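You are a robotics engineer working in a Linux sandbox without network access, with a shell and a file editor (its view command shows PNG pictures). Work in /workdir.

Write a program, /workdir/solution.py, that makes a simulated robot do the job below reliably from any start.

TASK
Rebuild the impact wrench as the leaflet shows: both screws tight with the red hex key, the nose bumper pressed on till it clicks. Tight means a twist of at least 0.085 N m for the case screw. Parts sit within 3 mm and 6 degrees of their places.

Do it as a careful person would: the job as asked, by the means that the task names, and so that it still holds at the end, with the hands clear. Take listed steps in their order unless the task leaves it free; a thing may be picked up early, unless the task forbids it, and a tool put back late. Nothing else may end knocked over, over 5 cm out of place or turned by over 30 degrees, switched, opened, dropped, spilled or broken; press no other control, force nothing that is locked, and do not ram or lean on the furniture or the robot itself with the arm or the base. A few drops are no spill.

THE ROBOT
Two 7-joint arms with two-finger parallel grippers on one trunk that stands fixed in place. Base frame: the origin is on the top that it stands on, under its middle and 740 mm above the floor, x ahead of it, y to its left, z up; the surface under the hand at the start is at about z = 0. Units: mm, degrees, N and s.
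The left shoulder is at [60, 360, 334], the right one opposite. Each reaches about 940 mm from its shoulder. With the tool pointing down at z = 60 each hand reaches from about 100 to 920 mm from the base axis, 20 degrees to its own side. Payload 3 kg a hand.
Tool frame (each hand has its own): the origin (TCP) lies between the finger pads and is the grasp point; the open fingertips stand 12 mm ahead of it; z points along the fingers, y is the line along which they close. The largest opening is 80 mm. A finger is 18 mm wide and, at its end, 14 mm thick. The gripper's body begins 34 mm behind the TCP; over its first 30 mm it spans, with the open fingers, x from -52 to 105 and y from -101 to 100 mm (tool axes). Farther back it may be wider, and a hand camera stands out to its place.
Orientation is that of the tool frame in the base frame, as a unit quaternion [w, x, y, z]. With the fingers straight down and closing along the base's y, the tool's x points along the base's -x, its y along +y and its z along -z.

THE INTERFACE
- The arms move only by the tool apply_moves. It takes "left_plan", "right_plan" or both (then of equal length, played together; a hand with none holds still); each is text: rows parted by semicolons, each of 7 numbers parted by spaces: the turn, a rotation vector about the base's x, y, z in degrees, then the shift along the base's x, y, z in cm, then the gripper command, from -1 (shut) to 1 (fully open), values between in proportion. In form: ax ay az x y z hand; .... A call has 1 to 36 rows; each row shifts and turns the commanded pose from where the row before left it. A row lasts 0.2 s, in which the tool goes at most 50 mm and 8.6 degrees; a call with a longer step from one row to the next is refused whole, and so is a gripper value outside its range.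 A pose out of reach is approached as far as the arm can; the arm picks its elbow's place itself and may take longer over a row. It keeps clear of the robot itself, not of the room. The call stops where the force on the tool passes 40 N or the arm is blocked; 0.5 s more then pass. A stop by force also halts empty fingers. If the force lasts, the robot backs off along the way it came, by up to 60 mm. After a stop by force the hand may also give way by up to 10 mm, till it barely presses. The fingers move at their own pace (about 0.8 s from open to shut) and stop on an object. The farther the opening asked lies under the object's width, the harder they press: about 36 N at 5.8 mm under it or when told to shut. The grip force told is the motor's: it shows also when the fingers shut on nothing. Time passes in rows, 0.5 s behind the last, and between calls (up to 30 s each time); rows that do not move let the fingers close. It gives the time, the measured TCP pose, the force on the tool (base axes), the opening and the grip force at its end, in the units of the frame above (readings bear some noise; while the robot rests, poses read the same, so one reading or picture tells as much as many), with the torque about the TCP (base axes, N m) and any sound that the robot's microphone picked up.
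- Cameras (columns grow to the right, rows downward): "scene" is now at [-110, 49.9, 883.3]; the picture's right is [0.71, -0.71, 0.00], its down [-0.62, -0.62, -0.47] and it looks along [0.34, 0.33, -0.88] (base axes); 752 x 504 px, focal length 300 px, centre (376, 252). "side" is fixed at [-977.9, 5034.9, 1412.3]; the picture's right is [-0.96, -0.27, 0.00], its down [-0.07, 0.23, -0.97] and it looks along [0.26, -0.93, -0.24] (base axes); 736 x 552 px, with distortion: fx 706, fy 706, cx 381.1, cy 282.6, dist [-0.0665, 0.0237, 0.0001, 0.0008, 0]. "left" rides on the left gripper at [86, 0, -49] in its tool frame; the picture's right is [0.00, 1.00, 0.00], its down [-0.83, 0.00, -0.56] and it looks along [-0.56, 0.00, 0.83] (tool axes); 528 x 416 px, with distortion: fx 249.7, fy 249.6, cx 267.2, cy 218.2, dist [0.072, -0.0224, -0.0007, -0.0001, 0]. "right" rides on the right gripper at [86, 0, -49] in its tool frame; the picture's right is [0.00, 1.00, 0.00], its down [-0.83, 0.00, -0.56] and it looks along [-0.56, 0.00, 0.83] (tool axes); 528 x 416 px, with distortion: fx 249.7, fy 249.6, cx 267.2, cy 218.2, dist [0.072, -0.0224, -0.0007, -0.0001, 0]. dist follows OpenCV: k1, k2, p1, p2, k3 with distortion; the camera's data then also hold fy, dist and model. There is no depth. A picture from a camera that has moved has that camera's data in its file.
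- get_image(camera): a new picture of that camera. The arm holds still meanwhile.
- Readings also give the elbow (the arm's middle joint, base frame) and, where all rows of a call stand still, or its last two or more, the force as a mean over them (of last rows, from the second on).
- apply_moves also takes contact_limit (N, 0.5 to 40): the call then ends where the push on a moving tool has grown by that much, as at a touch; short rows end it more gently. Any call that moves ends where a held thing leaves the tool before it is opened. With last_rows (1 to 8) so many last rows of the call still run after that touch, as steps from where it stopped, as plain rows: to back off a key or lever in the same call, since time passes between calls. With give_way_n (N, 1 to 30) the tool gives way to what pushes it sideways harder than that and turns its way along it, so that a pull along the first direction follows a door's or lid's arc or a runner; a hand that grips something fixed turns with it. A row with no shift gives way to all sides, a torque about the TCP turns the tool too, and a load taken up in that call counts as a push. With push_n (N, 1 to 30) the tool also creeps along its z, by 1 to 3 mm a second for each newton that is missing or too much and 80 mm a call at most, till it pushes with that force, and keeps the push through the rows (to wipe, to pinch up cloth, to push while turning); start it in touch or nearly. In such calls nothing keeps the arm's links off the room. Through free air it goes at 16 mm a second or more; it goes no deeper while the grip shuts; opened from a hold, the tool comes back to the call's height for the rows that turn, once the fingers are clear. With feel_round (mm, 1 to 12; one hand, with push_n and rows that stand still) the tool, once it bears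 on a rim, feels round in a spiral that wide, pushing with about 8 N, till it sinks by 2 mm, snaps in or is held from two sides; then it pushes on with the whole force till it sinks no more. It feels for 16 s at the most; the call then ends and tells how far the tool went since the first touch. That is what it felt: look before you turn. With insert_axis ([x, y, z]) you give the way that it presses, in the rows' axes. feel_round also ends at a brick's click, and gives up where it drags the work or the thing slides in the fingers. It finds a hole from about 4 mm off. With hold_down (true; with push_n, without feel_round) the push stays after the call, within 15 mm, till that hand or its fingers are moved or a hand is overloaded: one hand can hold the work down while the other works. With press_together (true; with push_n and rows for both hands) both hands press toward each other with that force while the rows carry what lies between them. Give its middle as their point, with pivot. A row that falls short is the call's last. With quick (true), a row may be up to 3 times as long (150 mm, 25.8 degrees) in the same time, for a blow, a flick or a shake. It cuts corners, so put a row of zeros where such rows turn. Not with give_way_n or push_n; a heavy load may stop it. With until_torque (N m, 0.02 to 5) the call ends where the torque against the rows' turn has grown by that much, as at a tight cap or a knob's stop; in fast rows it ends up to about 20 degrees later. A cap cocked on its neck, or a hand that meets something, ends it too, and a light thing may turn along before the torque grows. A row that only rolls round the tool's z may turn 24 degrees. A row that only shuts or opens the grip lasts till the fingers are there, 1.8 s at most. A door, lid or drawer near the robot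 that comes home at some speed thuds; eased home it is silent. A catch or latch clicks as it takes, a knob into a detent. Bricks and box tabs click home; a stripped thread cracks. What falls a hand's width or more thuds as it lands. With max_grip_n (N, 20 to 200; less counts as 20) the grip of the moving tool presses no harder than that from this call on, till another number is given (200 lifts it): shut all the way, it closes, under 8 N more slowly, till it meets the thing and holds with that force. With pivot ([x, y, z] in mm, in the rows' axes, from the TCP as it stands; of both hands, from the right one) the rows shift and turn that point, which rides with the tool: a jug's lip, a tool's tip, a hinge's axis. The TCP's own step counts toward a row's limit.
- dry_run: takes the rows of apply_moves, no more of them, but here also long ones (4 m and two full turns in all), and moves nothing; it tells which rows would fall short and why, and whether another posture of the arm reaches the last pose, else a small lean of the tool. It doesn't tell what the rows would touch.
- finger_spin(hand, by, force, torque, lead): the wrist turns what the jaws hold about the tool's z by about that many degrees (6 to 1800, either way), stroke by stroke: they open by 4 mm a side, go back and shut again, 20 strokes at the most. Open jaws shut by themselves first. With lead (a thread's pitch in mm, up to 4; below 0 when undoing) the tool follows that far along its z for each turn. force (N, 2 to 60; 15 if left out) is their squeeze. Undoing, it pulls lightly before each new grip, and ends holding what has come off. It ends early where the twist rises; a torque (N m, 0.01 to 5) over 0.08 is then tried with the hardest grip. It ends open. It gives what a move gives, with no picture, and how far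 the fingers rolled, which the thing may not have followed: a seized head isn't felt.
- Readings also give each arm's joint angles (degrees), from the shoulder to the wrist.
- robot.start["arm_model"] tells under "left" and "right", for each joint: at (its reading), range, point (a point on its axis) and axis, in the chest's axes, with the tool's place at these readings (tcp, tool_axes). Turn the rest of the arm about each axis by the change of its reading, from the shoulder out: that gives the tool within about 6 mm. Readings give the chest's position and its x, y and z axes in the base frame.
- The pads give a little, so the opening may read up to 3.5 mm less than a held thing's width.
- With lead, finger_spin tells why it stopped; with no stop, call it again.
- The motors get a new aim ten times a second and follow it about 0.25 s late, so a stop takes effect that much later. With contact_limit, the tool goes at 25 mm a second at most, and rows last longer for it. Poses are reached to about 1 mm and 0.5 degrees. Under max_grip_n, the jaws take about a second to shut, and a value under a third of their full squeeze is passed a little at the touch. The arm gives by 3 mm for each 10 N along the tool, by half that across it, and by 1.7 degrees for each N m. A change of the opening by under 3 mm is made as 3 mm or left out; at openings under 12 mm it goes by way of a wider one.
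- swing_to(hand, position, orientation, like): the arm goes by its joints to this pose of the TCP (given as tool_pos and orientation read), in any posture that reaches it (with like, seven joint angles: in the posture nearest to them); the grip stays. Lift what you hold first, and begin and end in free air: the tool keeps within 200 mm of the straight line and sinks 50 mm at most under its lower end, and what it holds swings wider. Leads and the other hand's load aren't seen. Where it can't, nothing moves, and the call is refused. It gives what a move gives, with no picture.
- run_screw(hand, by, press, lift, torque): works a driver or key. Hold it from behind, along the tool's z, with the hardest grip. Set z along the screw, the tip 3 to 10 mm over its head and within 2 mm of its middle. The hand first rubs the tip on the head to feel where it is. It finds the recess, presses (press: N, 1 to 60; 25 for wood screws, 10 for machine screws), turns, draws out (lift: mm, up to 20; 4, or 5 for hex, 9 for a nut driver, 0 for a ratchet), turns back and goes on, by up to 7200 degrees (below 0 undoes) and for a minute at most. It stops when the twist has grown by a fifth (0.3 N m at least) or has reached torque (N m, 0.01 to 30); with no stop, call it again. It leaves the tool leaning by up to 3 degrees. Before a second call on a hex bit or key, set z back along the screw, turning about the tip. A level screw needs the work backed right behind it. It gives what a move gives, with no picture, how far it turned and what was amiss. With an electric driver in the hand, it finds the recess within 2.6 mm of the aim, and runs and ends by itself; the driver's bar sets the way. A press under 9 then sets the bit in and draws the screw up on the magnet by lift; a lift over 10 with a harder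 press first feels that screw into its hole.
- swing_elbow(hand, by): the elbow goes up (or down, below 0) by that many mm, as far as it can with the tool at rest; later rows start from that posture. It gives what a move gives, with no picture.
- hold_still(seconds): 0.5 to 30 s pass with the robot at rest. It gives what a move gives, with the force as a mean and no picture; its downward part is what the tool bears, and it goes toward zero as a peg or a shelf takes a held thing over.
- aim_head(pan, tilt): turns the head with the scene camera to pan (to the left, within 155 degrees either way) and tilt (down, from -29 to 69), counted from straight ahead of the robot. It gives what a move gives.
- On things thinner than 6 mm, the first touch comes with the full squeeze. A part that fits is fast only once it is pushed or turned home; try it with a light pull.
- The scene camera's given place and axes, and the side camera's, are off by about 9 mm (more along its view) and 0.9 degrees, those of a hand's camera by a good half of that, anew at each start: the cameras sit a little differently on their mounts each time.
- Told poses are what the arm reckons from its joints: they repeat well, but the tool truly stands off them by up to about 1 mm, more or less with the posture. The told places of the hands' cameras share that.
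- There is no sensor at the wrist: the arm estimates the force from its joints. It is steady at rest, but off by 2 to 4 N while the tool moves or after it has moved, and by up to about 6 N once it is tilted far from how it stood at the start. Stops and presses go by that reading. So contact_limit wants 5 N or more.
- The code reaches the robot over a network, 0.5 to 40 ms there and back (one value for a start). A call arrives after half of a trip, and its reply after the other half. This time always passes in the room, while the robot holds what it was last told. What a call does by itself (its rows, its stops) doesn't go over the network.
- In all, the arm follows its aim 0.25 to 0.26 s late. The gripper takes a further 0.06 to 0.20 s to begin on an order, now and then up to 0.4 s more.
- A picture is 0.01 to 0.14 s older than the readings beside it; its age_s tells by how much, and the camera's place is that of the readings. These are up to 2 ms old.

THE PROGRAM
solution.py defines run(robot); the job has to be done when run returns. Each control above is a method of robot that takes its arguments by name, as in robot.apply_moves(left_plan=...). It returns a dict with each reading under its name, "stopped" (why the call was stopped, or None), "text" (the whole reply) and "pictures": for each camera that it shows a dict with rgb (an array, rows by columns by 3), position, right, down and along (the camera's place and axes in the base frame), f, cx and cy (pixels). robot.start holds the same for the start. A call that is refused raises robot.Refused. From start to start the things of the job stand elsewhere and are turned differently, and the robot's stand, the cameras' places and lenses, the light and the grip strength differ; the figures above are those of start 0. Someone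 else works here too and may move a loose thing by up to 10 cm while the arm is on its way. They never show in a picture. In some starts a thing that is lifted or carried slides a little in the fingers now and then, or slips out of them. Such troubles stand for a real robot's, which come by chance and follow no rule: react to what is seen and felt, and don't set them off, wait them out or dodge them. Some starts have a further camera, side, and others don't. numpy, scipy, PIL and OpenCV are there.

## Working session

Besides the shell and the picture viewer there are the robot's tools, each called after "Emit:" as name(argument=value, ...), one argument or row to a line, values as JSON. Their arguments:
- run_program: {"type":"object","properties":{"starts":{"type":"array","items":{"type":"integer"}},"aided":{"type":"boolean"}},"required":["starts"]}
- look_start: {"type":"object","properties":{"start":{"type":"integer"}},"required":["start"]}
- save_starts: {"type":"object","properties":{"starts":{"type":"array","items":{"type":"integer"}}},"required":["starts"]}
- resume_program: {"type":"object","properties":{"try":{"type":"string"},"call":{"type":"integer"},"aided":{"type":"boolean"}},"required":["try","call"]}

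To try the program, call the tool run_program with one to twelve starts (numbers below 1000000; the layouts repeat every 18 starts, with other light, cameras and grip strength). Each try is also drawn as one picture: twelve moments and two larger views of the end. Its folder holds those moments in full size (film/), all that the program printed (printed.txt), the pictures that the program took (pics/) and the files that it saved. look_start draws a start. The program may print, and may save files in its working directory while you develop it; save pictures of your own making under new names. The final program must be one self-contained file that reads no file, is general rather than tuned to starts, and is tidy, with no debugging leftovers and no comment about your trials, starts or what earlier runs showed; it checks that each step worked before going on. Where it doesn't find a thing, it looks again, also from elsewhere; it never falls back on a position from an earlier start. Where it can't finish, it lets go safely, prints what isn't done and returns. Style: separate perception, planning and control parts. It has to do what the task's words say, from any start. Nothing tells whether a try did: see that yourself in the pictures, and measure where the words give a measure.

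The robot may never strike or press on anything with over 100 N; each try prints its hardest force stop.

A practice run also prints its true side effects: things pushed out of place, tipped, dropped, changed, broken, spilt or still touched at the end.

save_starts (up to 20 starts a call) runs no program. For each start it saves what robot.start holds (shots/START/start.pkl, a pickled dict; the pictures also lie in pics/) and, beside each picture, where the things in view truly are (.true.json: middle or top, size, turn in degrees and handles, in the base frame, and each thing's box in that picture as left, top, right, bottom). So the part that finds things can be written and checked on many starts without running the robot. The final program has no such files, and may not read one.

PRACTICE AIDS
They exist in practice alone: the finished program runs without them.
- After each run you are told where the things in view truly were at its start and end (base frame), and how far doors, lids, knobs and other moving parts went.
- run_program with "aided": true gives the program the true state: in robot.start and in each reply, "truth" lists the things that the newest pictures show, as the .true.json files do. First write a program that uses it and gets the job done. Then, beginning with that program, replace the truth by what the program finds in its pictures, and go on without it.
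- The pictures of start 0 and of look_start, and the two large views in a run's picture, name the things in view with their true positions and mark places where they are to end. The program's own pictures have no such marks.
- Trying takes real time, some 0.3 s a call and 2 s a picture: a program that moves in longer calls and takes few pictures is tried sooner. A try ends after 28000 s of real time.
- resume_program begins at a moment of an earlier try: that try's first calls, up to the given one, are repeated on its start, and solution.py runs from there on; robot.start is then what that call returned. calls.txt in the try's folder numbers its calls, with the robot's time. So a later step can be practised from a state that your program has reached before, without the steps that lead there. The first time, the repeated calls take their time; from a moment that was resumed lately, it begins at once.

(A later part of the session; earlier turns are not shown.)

```bash
cd /workdir && sed -n 1,380p src/d_plan.py
```

```text
# =============================================================================
# Planning
# =============================================================================

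def joint_turns(axis, angles):
    """Rotation matrices about y or z, one for each angle."""
    c, s = np.cos(np.radians(angles)), np.sin(np.radians(angles))
    o, i = np.zeros_like(c), np.ones_like(c)
    rows = [c, o, s, o, i, o, -s, o, c] if axis == "y" else [c, -s, o, s, c, o, o, o, i]
    return np.stack(rows, -1).reshape(np.shape(angles) + (3, 3))


class Kinematics:
    """One arm. With all joints at zero it points straight up, its axes along z and y in turn."""

    AXES = "zyzyzyz"

    def __init__(self, model, chest):
        frame, points, signs = np.eye(4), [], []
        for point, axis, reading, name in zip(model["point"], model["axis"], model["at"], self.AXES):
            points.append(moved(frame, point))
            signs.append(np.sign((frame[:3, :3] @ axis)["xyz".index(name)]))
            undo = pose(point, -reading * np.array(axis) / length(axis)) @ pose(-np.array(point))
            frame = frame @ undo
        self.signs = np.array(signs)
        self.range = np.array(model["range"], float)
        self.shoulder = points[0] + chest
        flat = np.array([1, 0, 1])
        self.upper = (points[3] - points[0]) * flat
        self.fore = (points[5] - points[3]) * flat
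        self.wrist = (moved(frame, model["tcp"]) - points[5]) * flat

    def links(self, joints):
        """Orientations and origins of the seven links, for many postures. The last is the tool."""
        angles = np.atleast_2d(joints) * self.signs
        turn, place, links = np.eye(3), np.tile(self.shoulder, (len(angles), 1)), []
        for index, axis in enumerate(self.AXES):
            offset = {3: self.upper, 4: self.fore, 6: self.wrist}.get(index)
            if offset is not None:
                place = place + turn @ offset
            turn = turn @ joint_turns(axis, angles[:, index])
            links.append((turn, place))
        return links

    def tool(self, joints):
        turn, place = self.links(joints)[6]
        matrix = pose(place[0])
        matrix[:3, :3] = turn[0]
        return matrix

    def margin(self, joints):
        """How far the nearest joint is from its end."""
        return np.minimum(joints - self.range[:, 0], self.range[:, 1] - joints).min(-1)

    def postures(self, tool, step=3.0):
        """The postures that reach a pose, sampled along the range of the last joint."""
        q7 = np.arange(self.range[6, 0] + 1, self.range[6, 1], step) * self.signs[6]
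        hand = tool[:3, :3] @ joint_turns("z", -q7)
        back = np.einsum("nji,nj->ni", hand, self.shoulder - (tool[:3, 3] - hand @ self.wrist))
        upper, fore = length(self.upper), length(self.fore)
        straight = np.arctan2(self.upper[0], self.upper[2]) - np.arctan2(self.fore[0], self.fore[2])
        found = []
        with np.errstate(invalid="ignore", divide="ignore"):
            bend = np.arccos((length(back) ** 2 - upper ** 2 - fore ** 2) / (2 * upper * fore))
            q4 = np.degrees(straight + bend)
            seen = -joint_turns("y", -q4) @ self.upper - self.fore
            spread = np.arccos(seen[:, 2] / np.hypot(back[:, 0], back[:, 2]))
            for side in (1, -1):
                q6 = np.degrees(side * spread - np.arctan2(back[:, 0], back[:, 2]))
                level = np.einsum("nij,nj->ni", joint_turns("y", q6), back)
                q5 = np.degrees(np.arctan2(0, seen[:, 0]) - np.arctan2(level[:, 1], level[:, 0]))
                lower = joint_turns("y", q4) @ joint_turns("z", q5) @ joint_turns("y", q6)
                arm = hand @ lower.transpose(0, 2, 1)
                for lean in (1, -1):
                    q1 = np.degrees(np.arctan2(lean * arm[:, 1, 2], lean * arm[:, 0, 2]))
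                    q2 = lean * np.degrees(np.arccos(arm[:, 2, 2]))
                    q3 = np.degrees(np.arctan2(lean * arm[:, 2, 1], -lean * arm[:, 2, 0]))
                    found.append(np.stack([q1, q2, q3, q4, wrapped(q5), wrapped(q6), q7], -1) * self.signs)
            found = np.concatenate(found)
            return found[self.margin(found) > 1]

    def follow(self, joints, tool):
        """The posture that the arm slides into on a straight way to a pose, or None."""
        joints = np.array(joints, float)
        for _ in range(150):
            links = self.links(joints)
            now = self.tool(joints)
            error = np.r_[tool[:3, 3] - now[:3, 3], 200 * np.radians(turn_between(now, tool))]
            if length(error) < 0.3:
                return joints
            axes = np.array([turn[0][:, "xyz".index(name)] for (turn, _), name in zip(links, self.AXES)])
            axes *= self.signs[:, None]
            arms = now[:3, 3] - np.array([place[0] for _, place in links])
            jacobian = np.r_[np.cross(axes, arms).T, 200 * axes.T]
            error *= min(1, 20 / length(error))
            joints += np.degrees(jacobian.T @ np.linalg.solve(jacobian @ jacobian.T + 25 * np.eye(6), error))
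            if self.margin(joints) < 0.5:
                return None
        return None


def along(start, end, radius, count):
    return [(*point, radius) for point in np.linspace(start, end, count)]


# Spheres (x, y, z, radius) that cover the links, in the links' own frames.
LINK_SPHERES = {
    0: along((0, 0, -270), (0, 0, -60), 65, 5) + along((0, -70, 0), (0, 70, 0), 62, 3),
    2: along((0, 0, 110), (0, 0, 240), 62, 3) + along((82, -55, 316), (82, 55, 316), 58, 3),
    4: along((0, 0, -290), (0, 0, -190), 58, 3) + along((0, -5, 0), (0, 80, 0), 50, 3)
       + along((0, 70, -140), (0, 85, -70), 35, 2),
    5: along((-88, 0, -35), (-88, 0, 60), 48, 3),
    6: along((0, -80, -85), (0, 80, -85), 27, 7) + along((0, -82, -55), (0, 82, -55), 25, 7)
       + along((-33, 0, -62), (88, 0, -55), 22, 5) + along((0, -65, -120), (0, 65, -120), 26, 2)
       + along((0, -40, -12), (0, 40, -12), 24, 3),
}
FINGERTIP = 12.0
PALM = 34.0


def box_points(low, high, step=7.0):
    """Points on the faces of a box."""
    ticks = [np.linspace(a, b, int(np.ceil((b - a) / step)) + 1) for a, b in zip(low, high)]
    grid = np.stack(np.meshgrid(*ticks), -1).reshape(-1, 3)
    return grid[(np.isclose(grid, low) | np.isclose(grid, high)).any(1)]


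def finger_boxes(gap):
    """Boxes (low corner, high corner) round the fingers, in the tool frame."""
    half = gap / 2
    one = [((-9, half, -8), (9, half + 14, FINGERTIP)), ((-10.5, half, -PALM), (10.5, half + 26, -8))]
    return one + [((a[0], -b[1], a[2]), (b[0], -a[1], b[2])) for a, b in one]


HAND_BODY = np.concatenate([box_points((-24, -102, -62), (24, 102, -PALM), 10),
                            box_points((-53, -20, -62), (-24, 20, -42), 10),
                            box_points((64, -18, -62), (94, 18, -PALM), 10),
                            box_points((94, -18, -70), (108, 18, -50), 10)])


def hand_points(gap):
    return np.concatenate([HAND_BODY] + [box_points(*box) for box in finger_boxes(gap)])


class Room:
    """What stands on the bench, as upright columns with rounded corners."""

    def __init__(self, columns):
        self.columns = np.array(columns, float).reshape(-1, 7)

    def distance(self, points, far=60.0):
        """From each point to the nearest column, or far if none is nearer."""
        flat = points.reshape(-1, 3)
        nearest = np.full(len(flat), float(far))
        low, high = flat.min(0), flat.max(0)
        for x, y, yaw, half_x, half_y, radius, top in self.columns:
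            reach = np.hypot(half_x, half_y) + radius + far
            if top + far < low[2] or np.any(low[:2] - reach > (x, y)) or np.any(high[:2] + reach < (x, y)):
                continue
            c, s, _ = heading(yaw)
            dx, dy, over = flat[:, 0] - x, flat[:, 1] - y, flat[:, 2] - top
            u, v = np.abs(c * dx + s * dy) - half_x, np.abs(c * dy - s * dx) - half_y
            aside = np.hypot(np.maximum(u, 0), np.maximum(v, 0)) + np.minimum(np.maximum(u, v), 0) - radius
            gap = np.hypot(np.maximum(aside, 0), np.maximum(over, 0)) + np.minimum(np.maximum(aside, over), 0)
            nearest = np.minimum(nearest, gap)
        return nearest.reshape(points.shape[:-1])


@dataclass(eq=False)
class Thing:
    kind: Kind
    pose: np.ndarray
    fitted: bool = False


class Load:
    """A thing in the fingers: its pose in the tool frame when it was taken, and its slide since then."""

    def __init__(self, thing, taken):
        self.thing, self.kind, self.taken, self.slide = thing, thing.kind, taken, np.zeros(6)
        self.touch = pose((0, 0, 6), (0, np.degrees(np.arctan2(-taken[0, 2], -taken[2, 2])), 0))

    def place(self, slide):
        """Its pose in the tool frame after a slide. The slide's origin is where the pads touch, its z points down."""
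        return self.touch @ pose(slide[:3], slide[3:]) @ inverse(self.touch) @ self.taken

    @property
    def grip(self):
        """The pose of the tool in the thing's frame."""
        return inverse(self.place(self.slide))


class Bench:
    """What is known of the places of things. A thing that a hand holds is not among them."""

    # Loose things may get moved, so ways through the air keep above the tallest of them.
    COVER = Room([(350, 50, 0, 300, 600, 0, 92)])
    # The wall behind the bench, the posts at its ends and what stands on the next benches.
    SHED = [(840, 0, 0, 100, 3000, 0, 3000), *((840, y, 0, 200, 300, 0, 3000) for y in (1000, -1000)),
            *((400, y, 0, 500, 450, 0, 260) for y in (1400, -1400))]
    FAR_SIDE = [(720 + 8.5 * step, 50, 0, 220 - 8.5 * step, 650, 0, 33 * (step + 1)) for step in range(8)]

    def __init__(self):
        self.fixtures = {}
        self.things = []
        self.carried = set()    # the kinds that have been in the fingers, and so may have fallen
        self.doubted = []       # the things that may have been seen wrongly

    @property
    def plate(self):
        return self.fixtures[JIG]

    def resolve(self, seat):
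        """A seat that is given in the frame of its base, in the robot's frame."""
        places = dict(self.shapes(*self.loose()))
        base = places.get(seat.base, self.plate)
        where = base @ seat.pose
        aside = (places.get(seat.over, where) - where)[:3, 3] * (0.5, 0.5, 0)
        return replace(seat, pose=shifted(where, aside), landmark=(seat.base, base))

    def loose(self, kind=None):
        return [thing for thing in self.things if not thing.fitted and kind in (None, thing.kind.part)]

    def fitted(self):
        return [thing for thing in self.things if thing.fitted]

    def doubt(self, thing):
        self.things.remove(thing)
        self.doubted.append(thing)

    def missing(self):
        return [kind for kind, count in COUNTS.items() if sum(thing.kind.part is kind for thing in self.things) < count]

    def height_at(self, where, within=50):
        """The top of the parts that stand near a place."""
        near = [thing for thing in self.things if apart(thing.pose, where) < within]
        return max((thing.pose[2, 3] + thing.kind.height for thing in near), default=0)

    def shapes(self, *without):
        """The shapes and poses of all that stands on the bench."""
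        parts = [(thing.kind.shape, thing.pose) for thing in self.things if thing not in without]
        return [*self.fixtures.items(), *parts]

    def screens(self, where, *without):
        """The shapes and poses of what may hide a place from a hand's camera."""
        return [(shape, at) for shape, at in self.shapes(*without)
                if apart(at, where) < shape.reach + 90 and shape is not LEAFLET]

    def room(self, *without):
        """All that is in the way. Till the leaflet is found, the whole far side of the bench counts as taken.

        What the things that are left out stand on counts as a little lower, so that the fingers may come near to it.
        """
        feet = [thing.pose[2, 3] for thing in without if thing in self.things]
        columns = [(*column[:6], column[6] - 3 * any(abs(column[6] - foot) < 0.6 for foot in feet))
                   for shape, where in self.shapes(*without) for column in shape.columns(where)]
        return Room(columns + self.SHED + ([] if LEAFLET in self.fixtures else self.FAR_SIDE))


@dataclass
class Seat:
    """Where a thing belongs. It meets the work when its foot is entry above there, and clears all at top."""
    pose: np.ndarray
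    entry: float
    top: float
    period: float = 0       # the turn after which the thing fits again; 0 if it fits at any turn
    base: Shape = PLATE     # what the seat is on
    over: Shape = None      # a part with play that it has to slip over; it meets that half way
    drop: float = 0         # how far the thing sinks once it is let go
    ends: tuple = ()        # points of the plate; it is to end at the nearest, drawing its base along
    straight: bool = False  # whether the fingers have to point along the thing
    cramped: str = ""       # the side of an arm that has no room to work there
    landmark: tuple = None  # the shape and the pose of the base, once they are known

    @property
    def hovers(self):
        return self.top + 22, self.top + 10, max(self.entry + 10, self.top - 25)

    def admits(self, where):
        """Whether a thing at this pose is near enough to the seat's, and turned as it should be."""
        turn = wrapped(yaw_of(where) - yaw_of(self.pose), self.period) if self.period else 0
        return apart(where, self.pose) < 4 and abs(turn) < 4


def steps_through(stops, step):
    """Postures on the straight lines through these, at most step degrees apart."""
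    legs = [np.linspace(a, b, int(np.abs(b - a).max() / step) + 2)[1:] for a, b in zip(stops, stops[1:])]
    return np.concatenate([stops[:1], *legs])


class ArmPlanner:
    """Chooses postures and ways for one arm that keep clear of the room and of the robot."""

    MAST = np.array(along((3, 0, 105), (-135, 0, 830), 26, 28) + along((-60, 0, 100), (60, 0, 100), 26, 5)
                    + [(0, 0, 35, 50)])
    PEDESTALS = Room([(60, y, 0, 0, 0, 91, 141) for y in (360, -360)])
    PARKS = [np.array([turn, -20, -80 - turn, 105, 0, 80, -60.0]) for turn in (40, 10, 70)]

    def __init__(self, kinematics):
        self.kinematics = kinematics
        self.random = np.random.default_rng(0)
        self.barred = []    # postures that the robot has refused to take

    def spheres(self, joints, load=()):
        """Centres, radii and links of the spheres that cover the arm and its load."""
        links = self.kinematics.links(joints)
        centres, radii, owners = [], [], []
        for index, spheres in LINK_SPHERES.items():
            spheres = np.array(spheres + (list(load) if index == 6 else []), float)
            if index < 6:
                spheres[:, 1] *= self.kinematics.signs[0]
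            turn, place = links[index]
            centres.append(np.einsum("nij,kj->nki", turn, spheres[:, :3]) + place[:, None])
            radii.append(spheres[:, 3])
            owners.append(np.full(len(spheres), index))
        return np.concatenate(centres, 1), np.concatenate(radii), np.concatenate(owners)

    def body(self, joints, with_hand=True):
        """The arm as spheres, for the other arm to avoid."""
        centres, radii, owners = self.spheres(joints)
        return np.c_[centres[0], radii][with_hand | (owners < 6)]

    def clearance(self, joints, room, other, load=(), with_hand=True):
        """The smallest gap round the arm in each posture. The robot guards itself, so its gaps count for more."""
        centres, radii, owners = self.spheres(joints, load)
        moving = (owners > 0) & (with_hand | (owners < 6))
        to_room = np.minimum(room.distance(centres[:, moving], 110), centres[:, moving, 2]) - radii[moving]
        outer, inner = owners >= 5, owners == 0
        own = length(centres[:, outer, None] - centres[:, None, inner]) - radii[outer, None] - radii[inner]
        fixed = np.r_[self.MAST, other + (0, 0, 0, 7)]
        others = length(centres[:, owners > 0, None] - fixed[:, :3]) - radii[owners > 0, None] - fixed[:, 3]
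        pedestals = self.PEDESTALS.distance(centres[:, moving], 110) - radii[moving]
        to_robot = np.minimum.reduce([own.min((1, 2)), others.min((1, 2)), pedestals.min(1)])
        return np.minimum(to_room.min(1), to_robot + 12)

    def awkwardness(self, joints):
        """Zero for an arm that lies in one upright plane with its joints far from their ends."""
        joints = np.atleast_2d(joints)
        swivel = np.abs(joints[:, 2]) + np.abs(joints[:, 4])
        stretched = np.maximum(0, 60 - joints[:, 3])
        return 0.15 * swivel + 1.5 * np.maximum(0, 12 - self.kinematics.margin(joints)) + 0.6 * stretched

    def posture_for(self, tools, room, other, now):
        """The cost and the posture from which the arm best slides through these poses in turn, or None."""
        options = self.kinematics.postures(tools[0])
        for joints in self.barred:
            options = options[np.abs(options - joints)[:, :6].max(1) > 12]
        if not len(options):
            return None
        costs = self.awkwardness(options) + 0.05 * np.abs(options - now).max(1)
        order = np.argsort(costs)[:70]
        gaps = self.clearance(options[order], room, other, with_hand=False)
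        order = order[np.argsort(costs[order] + np.maximum(0, 40 - gaps))][:np.count_nonzero(gaps > 12)]
        best = None
        for index in order[np.unique(np.geomspace(1, len(order), 5).astype(int)) - 1] if len(order) else []:
            if best and costs[index] > best[0] - 3:
                break
            way = [options[index]]
            for tool in tools[1:]:
                way.append(self.kinematics.follow(way[-1], tool))
                if way[-1] is None:
                    break
            else:
                gap = self.clearance(np.array(way), room, other, with_hand=False).min()
                strain = self.awkwardness(np.array(way))
                cost = costs[index] + strain.max() - strain[0] + max(0, 40 - gap) + 3 * max(0, 22 - gap)
                if gap > 12 and (best is None or cost < best[0]):
                    best = (cost, way[0])
        return best

    def way(self, start, end, rooms, other, load=(), attempts=300):
        """Postures to go through, joint by joint in straight lines, from one posture to another, or None."""
        ends = [self.clearance(np.array([start, end]), room, other, load) for room in rooms]

        def free(*stops):
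            steps = steps_through(stops, 2)
            for room, gaps in zip(rooms, ends):
                needed = np.full(len(steps), 25.0)
```

```bash
cd /workdir && sed -n 380,730p src/d_plan.py
```

```text
                needed = np.full(len(steps), 25.0)
                for posture, gap in zip((start, end), gaps):
                    needed = np.minimum(needed, gap - 3 + 0.4 * np.abs(steps - posture).max(1))
                if any(np.any(self.clearance(steps[some], room, other, load) < needed[some])
                       for some in (slice(0, None, 6), slice(None))):
                    return False
            return True

        if free(start, end):
            return [end]
        lifted = [[self.kinematics.follow(posture, raised(self.kinematics.tool(posture), by)) for by in (50, 110, 180)]
                  for posture in (start, end)]
        for first, second in zip(*lifted):
            for stops in ([first], [second], [first, second]):
                if all(stop is not None for stop in stops) and free(start, *stops, end):
                    return stops + [end]
        folded = [np.array([posture[0] + share * posture[2], -15, 0, 115, 0, 60, posture[6]])
                  for share in (1, 0) for posture in (start, (start + end) / 2, end)]
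        for stops in ([folded[1]], [folded[0]], [folded[2]], folded[0:3:2], [folded[4]], folded[3::2]):
            if self.kinematics.margin(np.array(stops)).min() > 5 and free(start, *stops, end):
                return stops + [end]
        low, high = self.kinematics.range.T + np.array([[8], [-8]])
        for attempt in range(attempts):
            shares = (0.5,) if attempt % 2 else (0.25, 0.75)
            stops = [np.clip(start + share * (end - start) + self.random.normal(0, 8 + attempt / 8, 7), low, high)
                     for share in shares]
            if self.clearance(np.array(stops), rooms[-1], other, load).min() > 25 and free(start, *stops, end):
                return stops + [end]
        return None


OTHER = {"left": "right", "right": "left"}
LEANS = (8, 14, 20, 27, 35, -8, -16, -24, -34, -45)


def grip_pose(thing, turn, lean, slide):
    """A pose of the tool in which it holds a thing.

    The fingers lean away from the camera by lean, and the thing lies slide off their middle, away from the camera.
    On a low thing, leaning fingers bear only near their lowest corner, so it lies no farther from that than will do.
    """
    cos, sin, _ = heading(lean)
    floor = max(thing.kind.floor, 0.7 - thing.pose[2, 3])
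    band = min(thing.kind.height - floor, 18)
    rise = FINGERTIP * cos + 9 * abs(sin)
    back = (rise - band / 2) * sin / cos + slide
    if lean:
        farthest = max(4.5, (band - 5) * cos / abs(sin)) + FINGERTIP * abs(sin) - 9 * cos
        back = np.sign(lean) * min(np.sign(lean) * back, farthest)
    point = (thing.kind.hold, 0, floor + rise) - back * heading(turn)
    return thing.pose @ pointing_down(point, turn) @ pose(turn=(0, -lean, 0))


def settled(thing, tool):
    """The pose of the tool in a thing's frame once the shut fingers have centred it, and lined it up if it is long."""
    grip = inverse(thing.pose) @ tool
    if thing.kind.turns:
        grip = standing((0, 0, 0), -wrapped(yaw_of(grip), 180)) @ grip
    return grip @ pose((0, inverse(grip)[1, 3], 0))


def backed_off(tool, by):
    return tool @ pose((0, 0, -by))


def load_of(kind, grip):
    """Small spheres, in the tool frame, round the lower rims of a held thing."""
    corners = [solid.corners() for solid in kind.shape.solids]
    rims = [each[:len(each) // 2:1 + len(each) // 18] for each in corners]
    return [(*point, 3) for point in moved(inverse(grip), np.concatenate(rims))]


@dataclass
class Reach:
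    """How an arm gets to a pose: it swings to joints, where the tool is at hover, while the other arm is parked."""
    side: str
    tool: np.ndarray
    hover: np.ndarray
    joints: np.ndarray
    park: np.ndarray
    cost: float
    partner: "Reach" = None     # how the other arm then comes to meet it


class Planner:
    """Chooses the hand, the grip and the posture for taking and for placing things."""

    def __init__(self, hands, bench):
        self.hands, self.bench = hands, bench

    def hand_cost(self, tools, gap, room, least):
        """A cost for how near the hand comes to anything, or None if it comes nearer than least."""
        points = np.array([moved(tool, hand_points(gap)) for tool in tools])
        near = room.distance(points).min()
        if near < least or points[..., 2].min() < 0.5 or ArmPlanner.PEDESTALS.distance(points).min() < 11:
            return None
        return 2.5 * max(0, 20 - near) + 80 * max(0, 0.3 - near)

    def way(self, hand, joints):
        """The postures through which an arm gets to a posture, if possible high above all loose things."""
        other = self.hands[OTHER[hand.side]]
        load = load_of(hand.load.kind, hand.load.grip) if hand.load else ()
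        room, body = self.bench.room(), other.planner.body(other.joints)
        way = (hand.planner.way(hand.joints, joints, [Bench.COVER, room], body, load, 120)
               or hand.planner.way(hand.joints, joints, [room], body, load))
        if way is None:
            raise Trouble(f"the {hand.side} arm has no free way")
        return way

    def level_way(self, hand, way):
        """Poses of the tool along a way, turned so that the held thing stays upright, or None if that won't do."""
        grip = hand.load.grip
        places = [hand.kinematics.tool(joints) @ inverse(grip) for joints in steps_through([hand.joints, *way], 15)]
        tilts = [tilt_of(place) for place in places]
        if max(tilts) > 75 or max(tilts[0], tilts[-1]) > 15:
            return None
        yaws = [np.degrees(np.arctan2(place[1, 0] - place[0, 1], place[0, 0] + place[1, 1])) for place in places]
        tools = [standing(place[:3, 3], yaw) @ grip for place, yaw in zip(places[1:], yaws[1:])]
        return None if self.hand_cost(tools, hand.gap, self.bench.room(), 8) is None else tools

    def reach(self, side, tool, hovers, room, after=()):
        """The best way for one arm to a pose, and on to those after it, from the first hover that serves, or None."""
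        hand, idle = self.hands[side], self.hands[OTHER[side]]
        parks = sorted(ArmPlanner.PARKS, key=lambda park: np.abs(park - idle.joints).max())
        near_idle = length(tool[:2, 3] - idle.kinematics.shoulder[:2]) < 300
        best = None
        for lower, hover in enumerate(hovers):
            for other, park in enumerate(parks if near_idle else parks[:1]):
                extra = 8 * lower + 4 * bool(other) + 10 * (np.abs(park - idle.joints).max() > 40)
                if best and best.cost < extra + 5:
                    continue
                found = hand.planner.posture_for([hover, tool, *after], room, idle.planner.body(park), hand.joints)
                if found and (best is None or found[0] + extra < best.cost):
                    best = Reach(side, tool, hover, found[1], park, found[0] + extra)
            if best:
                break
        return best

    @staticmethod
    def cheapest(options, solve, failed=(), best=None):
        """Solve (cost, side, tool) options, cheap ones first, passing over those like the ones that failed."""
        for cost, side, tool in sorted(options, key=lambda option: option[0]):
            if best and best.cost < cost + 8:
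                break
            if any(side == bad.side and apart(tool, bad.tool) < 8 and length(turn_between(tool, bad.tool)) < 9
                   for bad in failed):
                continue
            found = solve(side, tool)
            if found:
                found.cost += cost
                best = found if best is None or found.cost < best.cost else best
        return best

    def grips(self, thing, room, lean):
        """The (cost, side, tool) options in which a hand fits round a thing."""
        kind, options = thing.kind, []
        styles = [(tilt, max(kind.slide, 3 * (tilt > 0))) for tilt in LEANS] if lean else [(0, kind.slide), (0, 4)]
        for tilt, slide in dict.fromkeys(styles):
            for turn in kind.turns or range(0, 360, 10 if lean else 15):
                tool = grip_pose(thing, turn, tilt, slide)
                cost = self.hand_cost([tool, backed_off(tool, 35)], kind.opening, room, 3)
                if cost is not None:
                    cost += abs(tilt) + 20 * (lean or slide != kind.slide) + abs(wrapped(turn, 180)) * bool(kind.turns)
                    options += [(cost + self.bias(side, tool), side, tool) for side in self.hands]
        return options

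    def taking(self, thing, seat=None, failed=(), without=()):
        """How to take a thing so that it can be got to its seat, if it has one, or None."""
        room = self.bench.room(thing, *without)

        def solve(side, tool):
            hovers = [backed_off(tool, by) for by in thing.kind.hovers]
            found = self.reach(side, tool, hovers, room, after=[raised(tool, thing.kind.sunk + 20)])
            if found and seat:
                grip = settled(thing, tool)
                if thing.kind.fallen:
                    then = (self.righting if thing.kind.handy else self.meeting)(side, thing.kind, grip)
                else:
                    then = self.placing(side, thing, grip, seat, first=True)
                if then is None:
                    return None
                found.cost += then.cost / 2
            return found

        best = self.cheapest(self.grips(thing, room, False), solve, failed)
        may_lean = thing.kind is not WASHER and (thing.kind.fallen or not (seat and seat.straight))
        if may_lean and (best is None or best.cost > 70):
            best = self.cheapest(self.grips(thing, room, True), solve, failed, best)
        return best

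    def blocker(self, thing, failed):
        """A loose neighbour that can be taken, and without which the thing can be taken too, or None."""
        neighbours = [other for other in self.bench.loose() if other is not thing and not other.kind.level]
        for other in sorted(neighbours, key=lambda other: apart(other.pose, thing.pose)):
            if apart(other.pose, thing.pose) < 200 and self.taking(thing, None, failed, [other]) and self.taking(other):
                return other
        return None

    def free_places(self, side, thing):
        """Seats on the bare bench with room all round, the handiest first."""
        x, y = np.meshgrid(np.arange(200, 501, 30), np.arange(-450, 551, 30))
        spots = np.c_[x.ravel(), y.ravel(), np.ones(x.size)]
        space = np.minimum(self.bench.room(thing).distance(spots, 200), ArmPlanner.PEDESTALS.distance(spots, 200) - 30)
        costs = [self.bias(side, pose(spot)) + 0.01 * length(spot[:2] - self.bench.plate[:2, 3]) + max(0, 130 - gap)
                 for spot, gap in zip(spots, space)]
        return [Seat(pose((*spots[index, :2], 0)), 6, 100) for index in np.argsort(costs)[:6]]

    def spare_seat(self, hand, then):
        """The best place on the bench or in the rack from which a load can be taken again for a seat, or None."""
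        thing, costs = hand.load.thing, []
        holes = [seat for seat in map(self.bench.resolve, SPARE_HOLES) if not self.bench.height_at(seat.pose, 10)]
        for seat in holes if thing.kind in (KEY, SCREW) else self.free_places(hand.side, thing):
            down = self.placing(hand.side, thing, hand.load.grip, seat, first=True)
            up = down and self.taking(Thing(thing.kind, seat.pose), then)
            if up:
                costs.append((down.cost + up.cost, seat))
                if down.cost + up.cost < 35:
                    break
        return min(costs, key=lambda entry: entry[0], default=(0, None))[1]

    def looking(self, side, point, distance, slant=0.0, bearings=range(0, 360, 30)):
        """How to have a hand's camera look at a point from a distance, slant off the vertical, or None."""
        room, options = self.bench.room(), []
        for bearing in bearings:
            camera = pointing_down(point, bearing) @ pose(turn=(0, -slant, 0)) @ pose((0, 0, -distance), (0, 0, 90))
            tool = camera @ inverse(MOUNT)
            sight = np.linspace(point, camera[:3, 3], 20)[2:]
            past_mast = (length(sight[:, None] - ArmPlanner.MAST[:, :3]) - ArmPlanner.MAST[:, 3]).min() > 15
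            if past_mast and room.distance(moved(tool, hand_points(80))).min() > 35:
                options.append((0, side, tool))

        def solve(_, tool):
            found = self.reach(side, tool, [tool], room)
            if found and self.hands[side].planner.clearance(found.joints, room, self.idle_body(found)) > 25:
                return found
            return None

        return self.cheapest(options, solve)

    def hovering(self, sides, where, sink=0):
        """How to hold one of these hands pointing down at a place from which it can sink that far, or None."""
        room = self.bench.room()
        options = [(0, side, where @ pointing_down((0, 0, 0), yaw)) for side in sides for yaw in range(0, 360, 90)]
        return self.cheapest(options, lambda side, tool: self.reach(side, tool, [tool], room, [raised(tool, -sink)]))

    def meeting(self, side, kind, grip):
        """How a hand offers a fallen part to the other, which takes it by its top, or None."""
        part, giver, taker, room = kind.part, self.hands[side], self.hands[OTHER[side]], self.bench.room()
        held = inverse(kind.shape.rest) @ grip
        giving = KDTree(moved(held, hand_points(kind.opening)))
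        grips = [grip_pose(Thing(part, np.eye(4)), turn, 0, part.slide) for turn in part.turns or range(0, 360, 15)]
        gaps = [giving.query(moved(each, hand_points(part.opening)))[0].min() for each in grips]
        if max(gaps) < 2:
            return None
        bearing, offers = 90 if side == "left" else -90, []
        for x, tilt, roll in product((380, 480), (20, 45, 70, 90), range(0, 360, 45)):
            tool = pointing_down((x, 0, 300), bearing) @ pose(turn=(0, -tilt, 0)) @ pose(turn=(0, 0, roll))
            offer = tool @ inverse(grips[np.argmax(gaps)]) @ held
            if offer[2, 2] > 0.2 or offer[1, 2] * bearing > 0:
                continue
            give, hover = self.reach(side, offer, [offer], room, [backed_off(offer, 90)]), backed_off(tool, 110)
            if give is None:
                continue
            take = taker.planner.posture_for([hover, tool], room, giver.planner.body(give.joints, False), give.park)
            if take:
                partner = Reach(taker.side, tool, hover, take[1], give.joints, take[0])
                offers.append(replace(give, cost=give.cost + partner.cost, partner=partner))
        return min(offers, key=lambda offer: offer.cost, default=None)

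    def righting(self, side, kind, grip):
        """How a hand stands a fallen part on a free place, so near to upright that it settles there, or None."""
        held, room = inverse(kind.shape.rest) @ grip, self.bench.room()
        for tilt in range(0, 21, 4) if held[2, 2] < 0.1 else ():
            attitude = pose(turn=(0, tilt, 0))
            foot = moved(attitude, kind.part.shape.corners)[:, 2].min()
            lowest = min(foot, moved(attitude @ held, hand_points(kind.opening))[:, 2].min())
            if foot - lowest < 4:
                tools = [seat.pose @ standing((0, 0, 1.5 - lowest), yaw) @ attitude @ held
                         for seat in self.free_places(side, None)[::2] for yaw in range(0, 360, 45)]
                options = [(tilt, side, tool) for tool in tools
                           if self.hand_cost([tool], kind.opening, room, 12) is not None]
                return self.cheapest(options, lambda _, tool: self.reach(side, tool, [raised(tool, 120)], room))
        return None

    def idle_body(self, reach):
        return self.hands[OTHER[reach.side]].planner.body(reach.park)

    def bias(self, side, tool):
        """A small cost for poses that are not at a handy distance from the shoulder."""
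        distance = length(tool[:2, 3] - self.hands[side].kinematics.shoulder[:2])
        return 0.1 * max(0, 330 - distance, distance - 650)

    def can_place(self, hand, seat):
        return self.placing(hand.side, hand.load.thing, hand.load.grip, seat, first=True) is not None

    def placing(self, side, thing, grip, seat, failed=(), first=False):
        """How to bring a held thing to its seat, or None."""
        if side == seat.cramped or seat.straight and (tilt_of(grip) < 174 or grip[2, 3] > thing.kind.height):
            return None
        room = self.bench.room(thing)
        yaws = np.arange(0, 360, seat.period) if seat.period else np.arange(0, 360, 30) - yaw_of(grip)
        options = []
        for yaw in yaws:
            tool = seat.pose @ standing((0, 0, 0), yaw) @ grip
            cost = self.hand_cost([tool], thing.kind.release, room, 0.3 if first else -2)
            if cost is not None:
                options.append((cost, side, tool))

        def solve(_, tool):
            return self.reach(side, tool, [raised(tool, by) for by in seat.hovers], room)

        if first:
            for cost, _, tool in sorted(options, key=lambda option: option[0]):
                found = solve(side, tool)
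                if found:
                    found.cost += cost
                    return found
            return None
        return self.cheapest(options, solve, failed)


# The parts in the leaflet's order, each with its seat.
ASSEMBLY = [
    *((GEAR, Seat(standing(PIN_RADIUS * heading(bearing)), 12, 12)) for bearing in PIN_BEARINGS),
    (SPINDLE, Seat(standing((0, 0, 0)), 12, 12)),
    (SEAT, Seat(standing((0, 0, 16.7)), 51, 51)),
    (SPRING, Seat(standing((0, 0, 20)), 48, 48)),
    (HAMMER, Seat(standing((0, 0, 41), 90), 27, 27, 180)),
    (ANVIL, Seat(standing((0, 0, 20)), 8, 8, 180, base=HAMMER.shape)),
    (WASHER, Seat(standing((0, 0, 11)), 39, 39, base=ANVIL.shape, drop=3.5)),
    (CASE, Seat(standing((0, 0, 0), 90), 110, 110, 180, over=ANVIL.shape)),
    *((SCREW, Seat(standing((x, 0, 5.5)), 54, 105, base=CASE.shape, drop=6.5, ends=PLATE_HOLES))
      for x in (HOLE_RADIUS, -HOLE_RADIUS)),
]
SCREW_HEADS = [Seat(standing((x, 0, 71)), 1, 39, base=CASE.shape, straight=True) for x in (HOLE_RADIUS, -HOLE_RADIUS)]
KEY_HOME = Seat(standing(KEY_HOLE), KEY.sunk, 75, 360, base=RACK)
SPARE_HOLES = [replace(KEY_HOME, pose=standing(hole, yaw)) for hole in SCREW_HOLES for yaw in range(0, 360, 30)]
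ANVIL_PLACE = standing((0, 0, 61), 90)
NOSE = Seat(standing((0, 0, 79)), 12, 31, base=CASE.shape)


def home_of(thing):
    """The place from which a held thing was taken."""
    return Seat(thing.pose, thing.kind.sunk, 75, 360 * bool(thing.kind.period))
```

```bash
cd /workdir && ls runs/049_start112 runs/046_start117 | head -20; grep -l "key does not go in" runs/*/printed.txt; grep -c . runs/04[0-6]*/printed.txt | head -30; cat runs/045_start117/printed.txt; ls dev/*.py | wc -l; ls -la dev/*/ | head -40
```

```text
runs/046_start117:
0004_drive.pkl
calls.txt
film.png
log.txt
printed.txt
solution.py

runs/049_start112:
runs/040_start73/printed.txt:3
runs/040_start74/printed.txt:0
runs/040_start75/printed.txt:11
runs/040_start76/printed.txt:0
runs/040_start88/printed.txt:15
runs/040_start90/printed.txt:2
runs/041_start92/printed.txt:14
runs/042_start93/printed.txt:10
runs/043_start93/printed.txt:15
runs/044_start94/printed.txt:12
runs/044_start95/printed.txt:14
runs/045_start108/printed.txt:1
runs/045_start109/printed.txt:1
runs/045_start111/printed.txt:2
runs/045_start113/printed.txt:1
runs/045_start116/printed.txt:0
runs/045_start117/printed.txt:4
runs/046_start117/printed.txt:0
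t86 #46 Gone the planet gear does not stay where it is meant to be
t91 #51 Gone the planet gear does not stay where it is meant to be
t384 #266 Trouble the left arm cannot go that way: it found no way there; nothing moved
t388 #271 Trouble the left arm cannot go that way: it found no way there; nothing moved
110
dev/src_v1/:
total 80
drwxr-xr-x  2 agent agent  4096 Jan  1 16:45 .
drwxr-xr-x 11 agent agent  4096 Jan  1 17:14 ..
-rw-r--r--  1 agent agent  2504 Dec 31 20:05 a_head.py
-rw-r--r--  1 agent agent  5373 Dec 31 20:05 b_parts.py
-rw-r--r--  1 agent agent  5348 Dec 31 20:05 b_shapes.py
-rw-r--r--  1 agent agent  6753 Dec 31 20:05 c_vision.py
-rw-r--r--  1 agent agent 25201 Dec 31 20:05 d_plan.py
-rw-r--r--  1 agent agent  4814 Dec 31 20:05 e_ctrl.py
-rw-r--r--  1 agent agent  6812 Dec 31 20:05 f_work.py

dev/src_v2/:
total 108
drwxr-xr-x  2 agent agent  4096 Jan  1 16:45 .
drwxr-xr-x 11 agent agent  4096 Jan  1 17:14 ..
-rw-r--r--  1 agent agent  2760 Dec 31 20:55 a_head.py
-rw-r--r--  1 agent agent 10684 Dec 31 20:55 b_parts.py
-rw-r--r--  1 agent agent  6324 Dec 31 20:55 b_shapes.py
-rw-r--r--  1 agent agent  8078 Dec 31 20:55 c_eyes.py
-rw-r--r--  1 agent agent 13218 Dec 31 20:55 c_vision.py
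-rw-r--r--  1 agent agent 27057 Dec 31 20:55 d_plan.py
-rw-r--r--  1 agent agent  5410 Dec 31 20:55 e_ctrl.py
-rw-r--r--  1 agent agent 14367 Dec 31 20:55 f_work.py

dev/src_v3/:
total 120
drwxr-xr-x  2 agent agent  4096 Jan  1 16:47 .
drwxr-xr-x 11 agent agent  4096 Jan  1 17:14 ..
-rw-r--r--  1 agent agent  2791 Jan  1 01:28 a_head.py
-rw-r--r--  1 agent agent 10912 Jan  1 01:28 b_parts.py
-rw-r--r--  1 agent agent  6324 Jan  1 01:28 b_shapes.py
-rw-r--r--  1 agent agent  9118 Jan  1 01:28 c_eyes.py
-rw-r--r--  1 agent agent 13832 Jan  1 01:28 c_vision.py
-rw-r--r--  1 agent agent 30671 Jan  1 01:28 d_plan.py
-rw-r--r--  1 agent agent  5698 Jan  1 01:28 e_ctrl.py
-rw-r--r--  1 agent agent 18720 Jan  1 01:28 f_work.py

dev/src_v4/:
total 120
```

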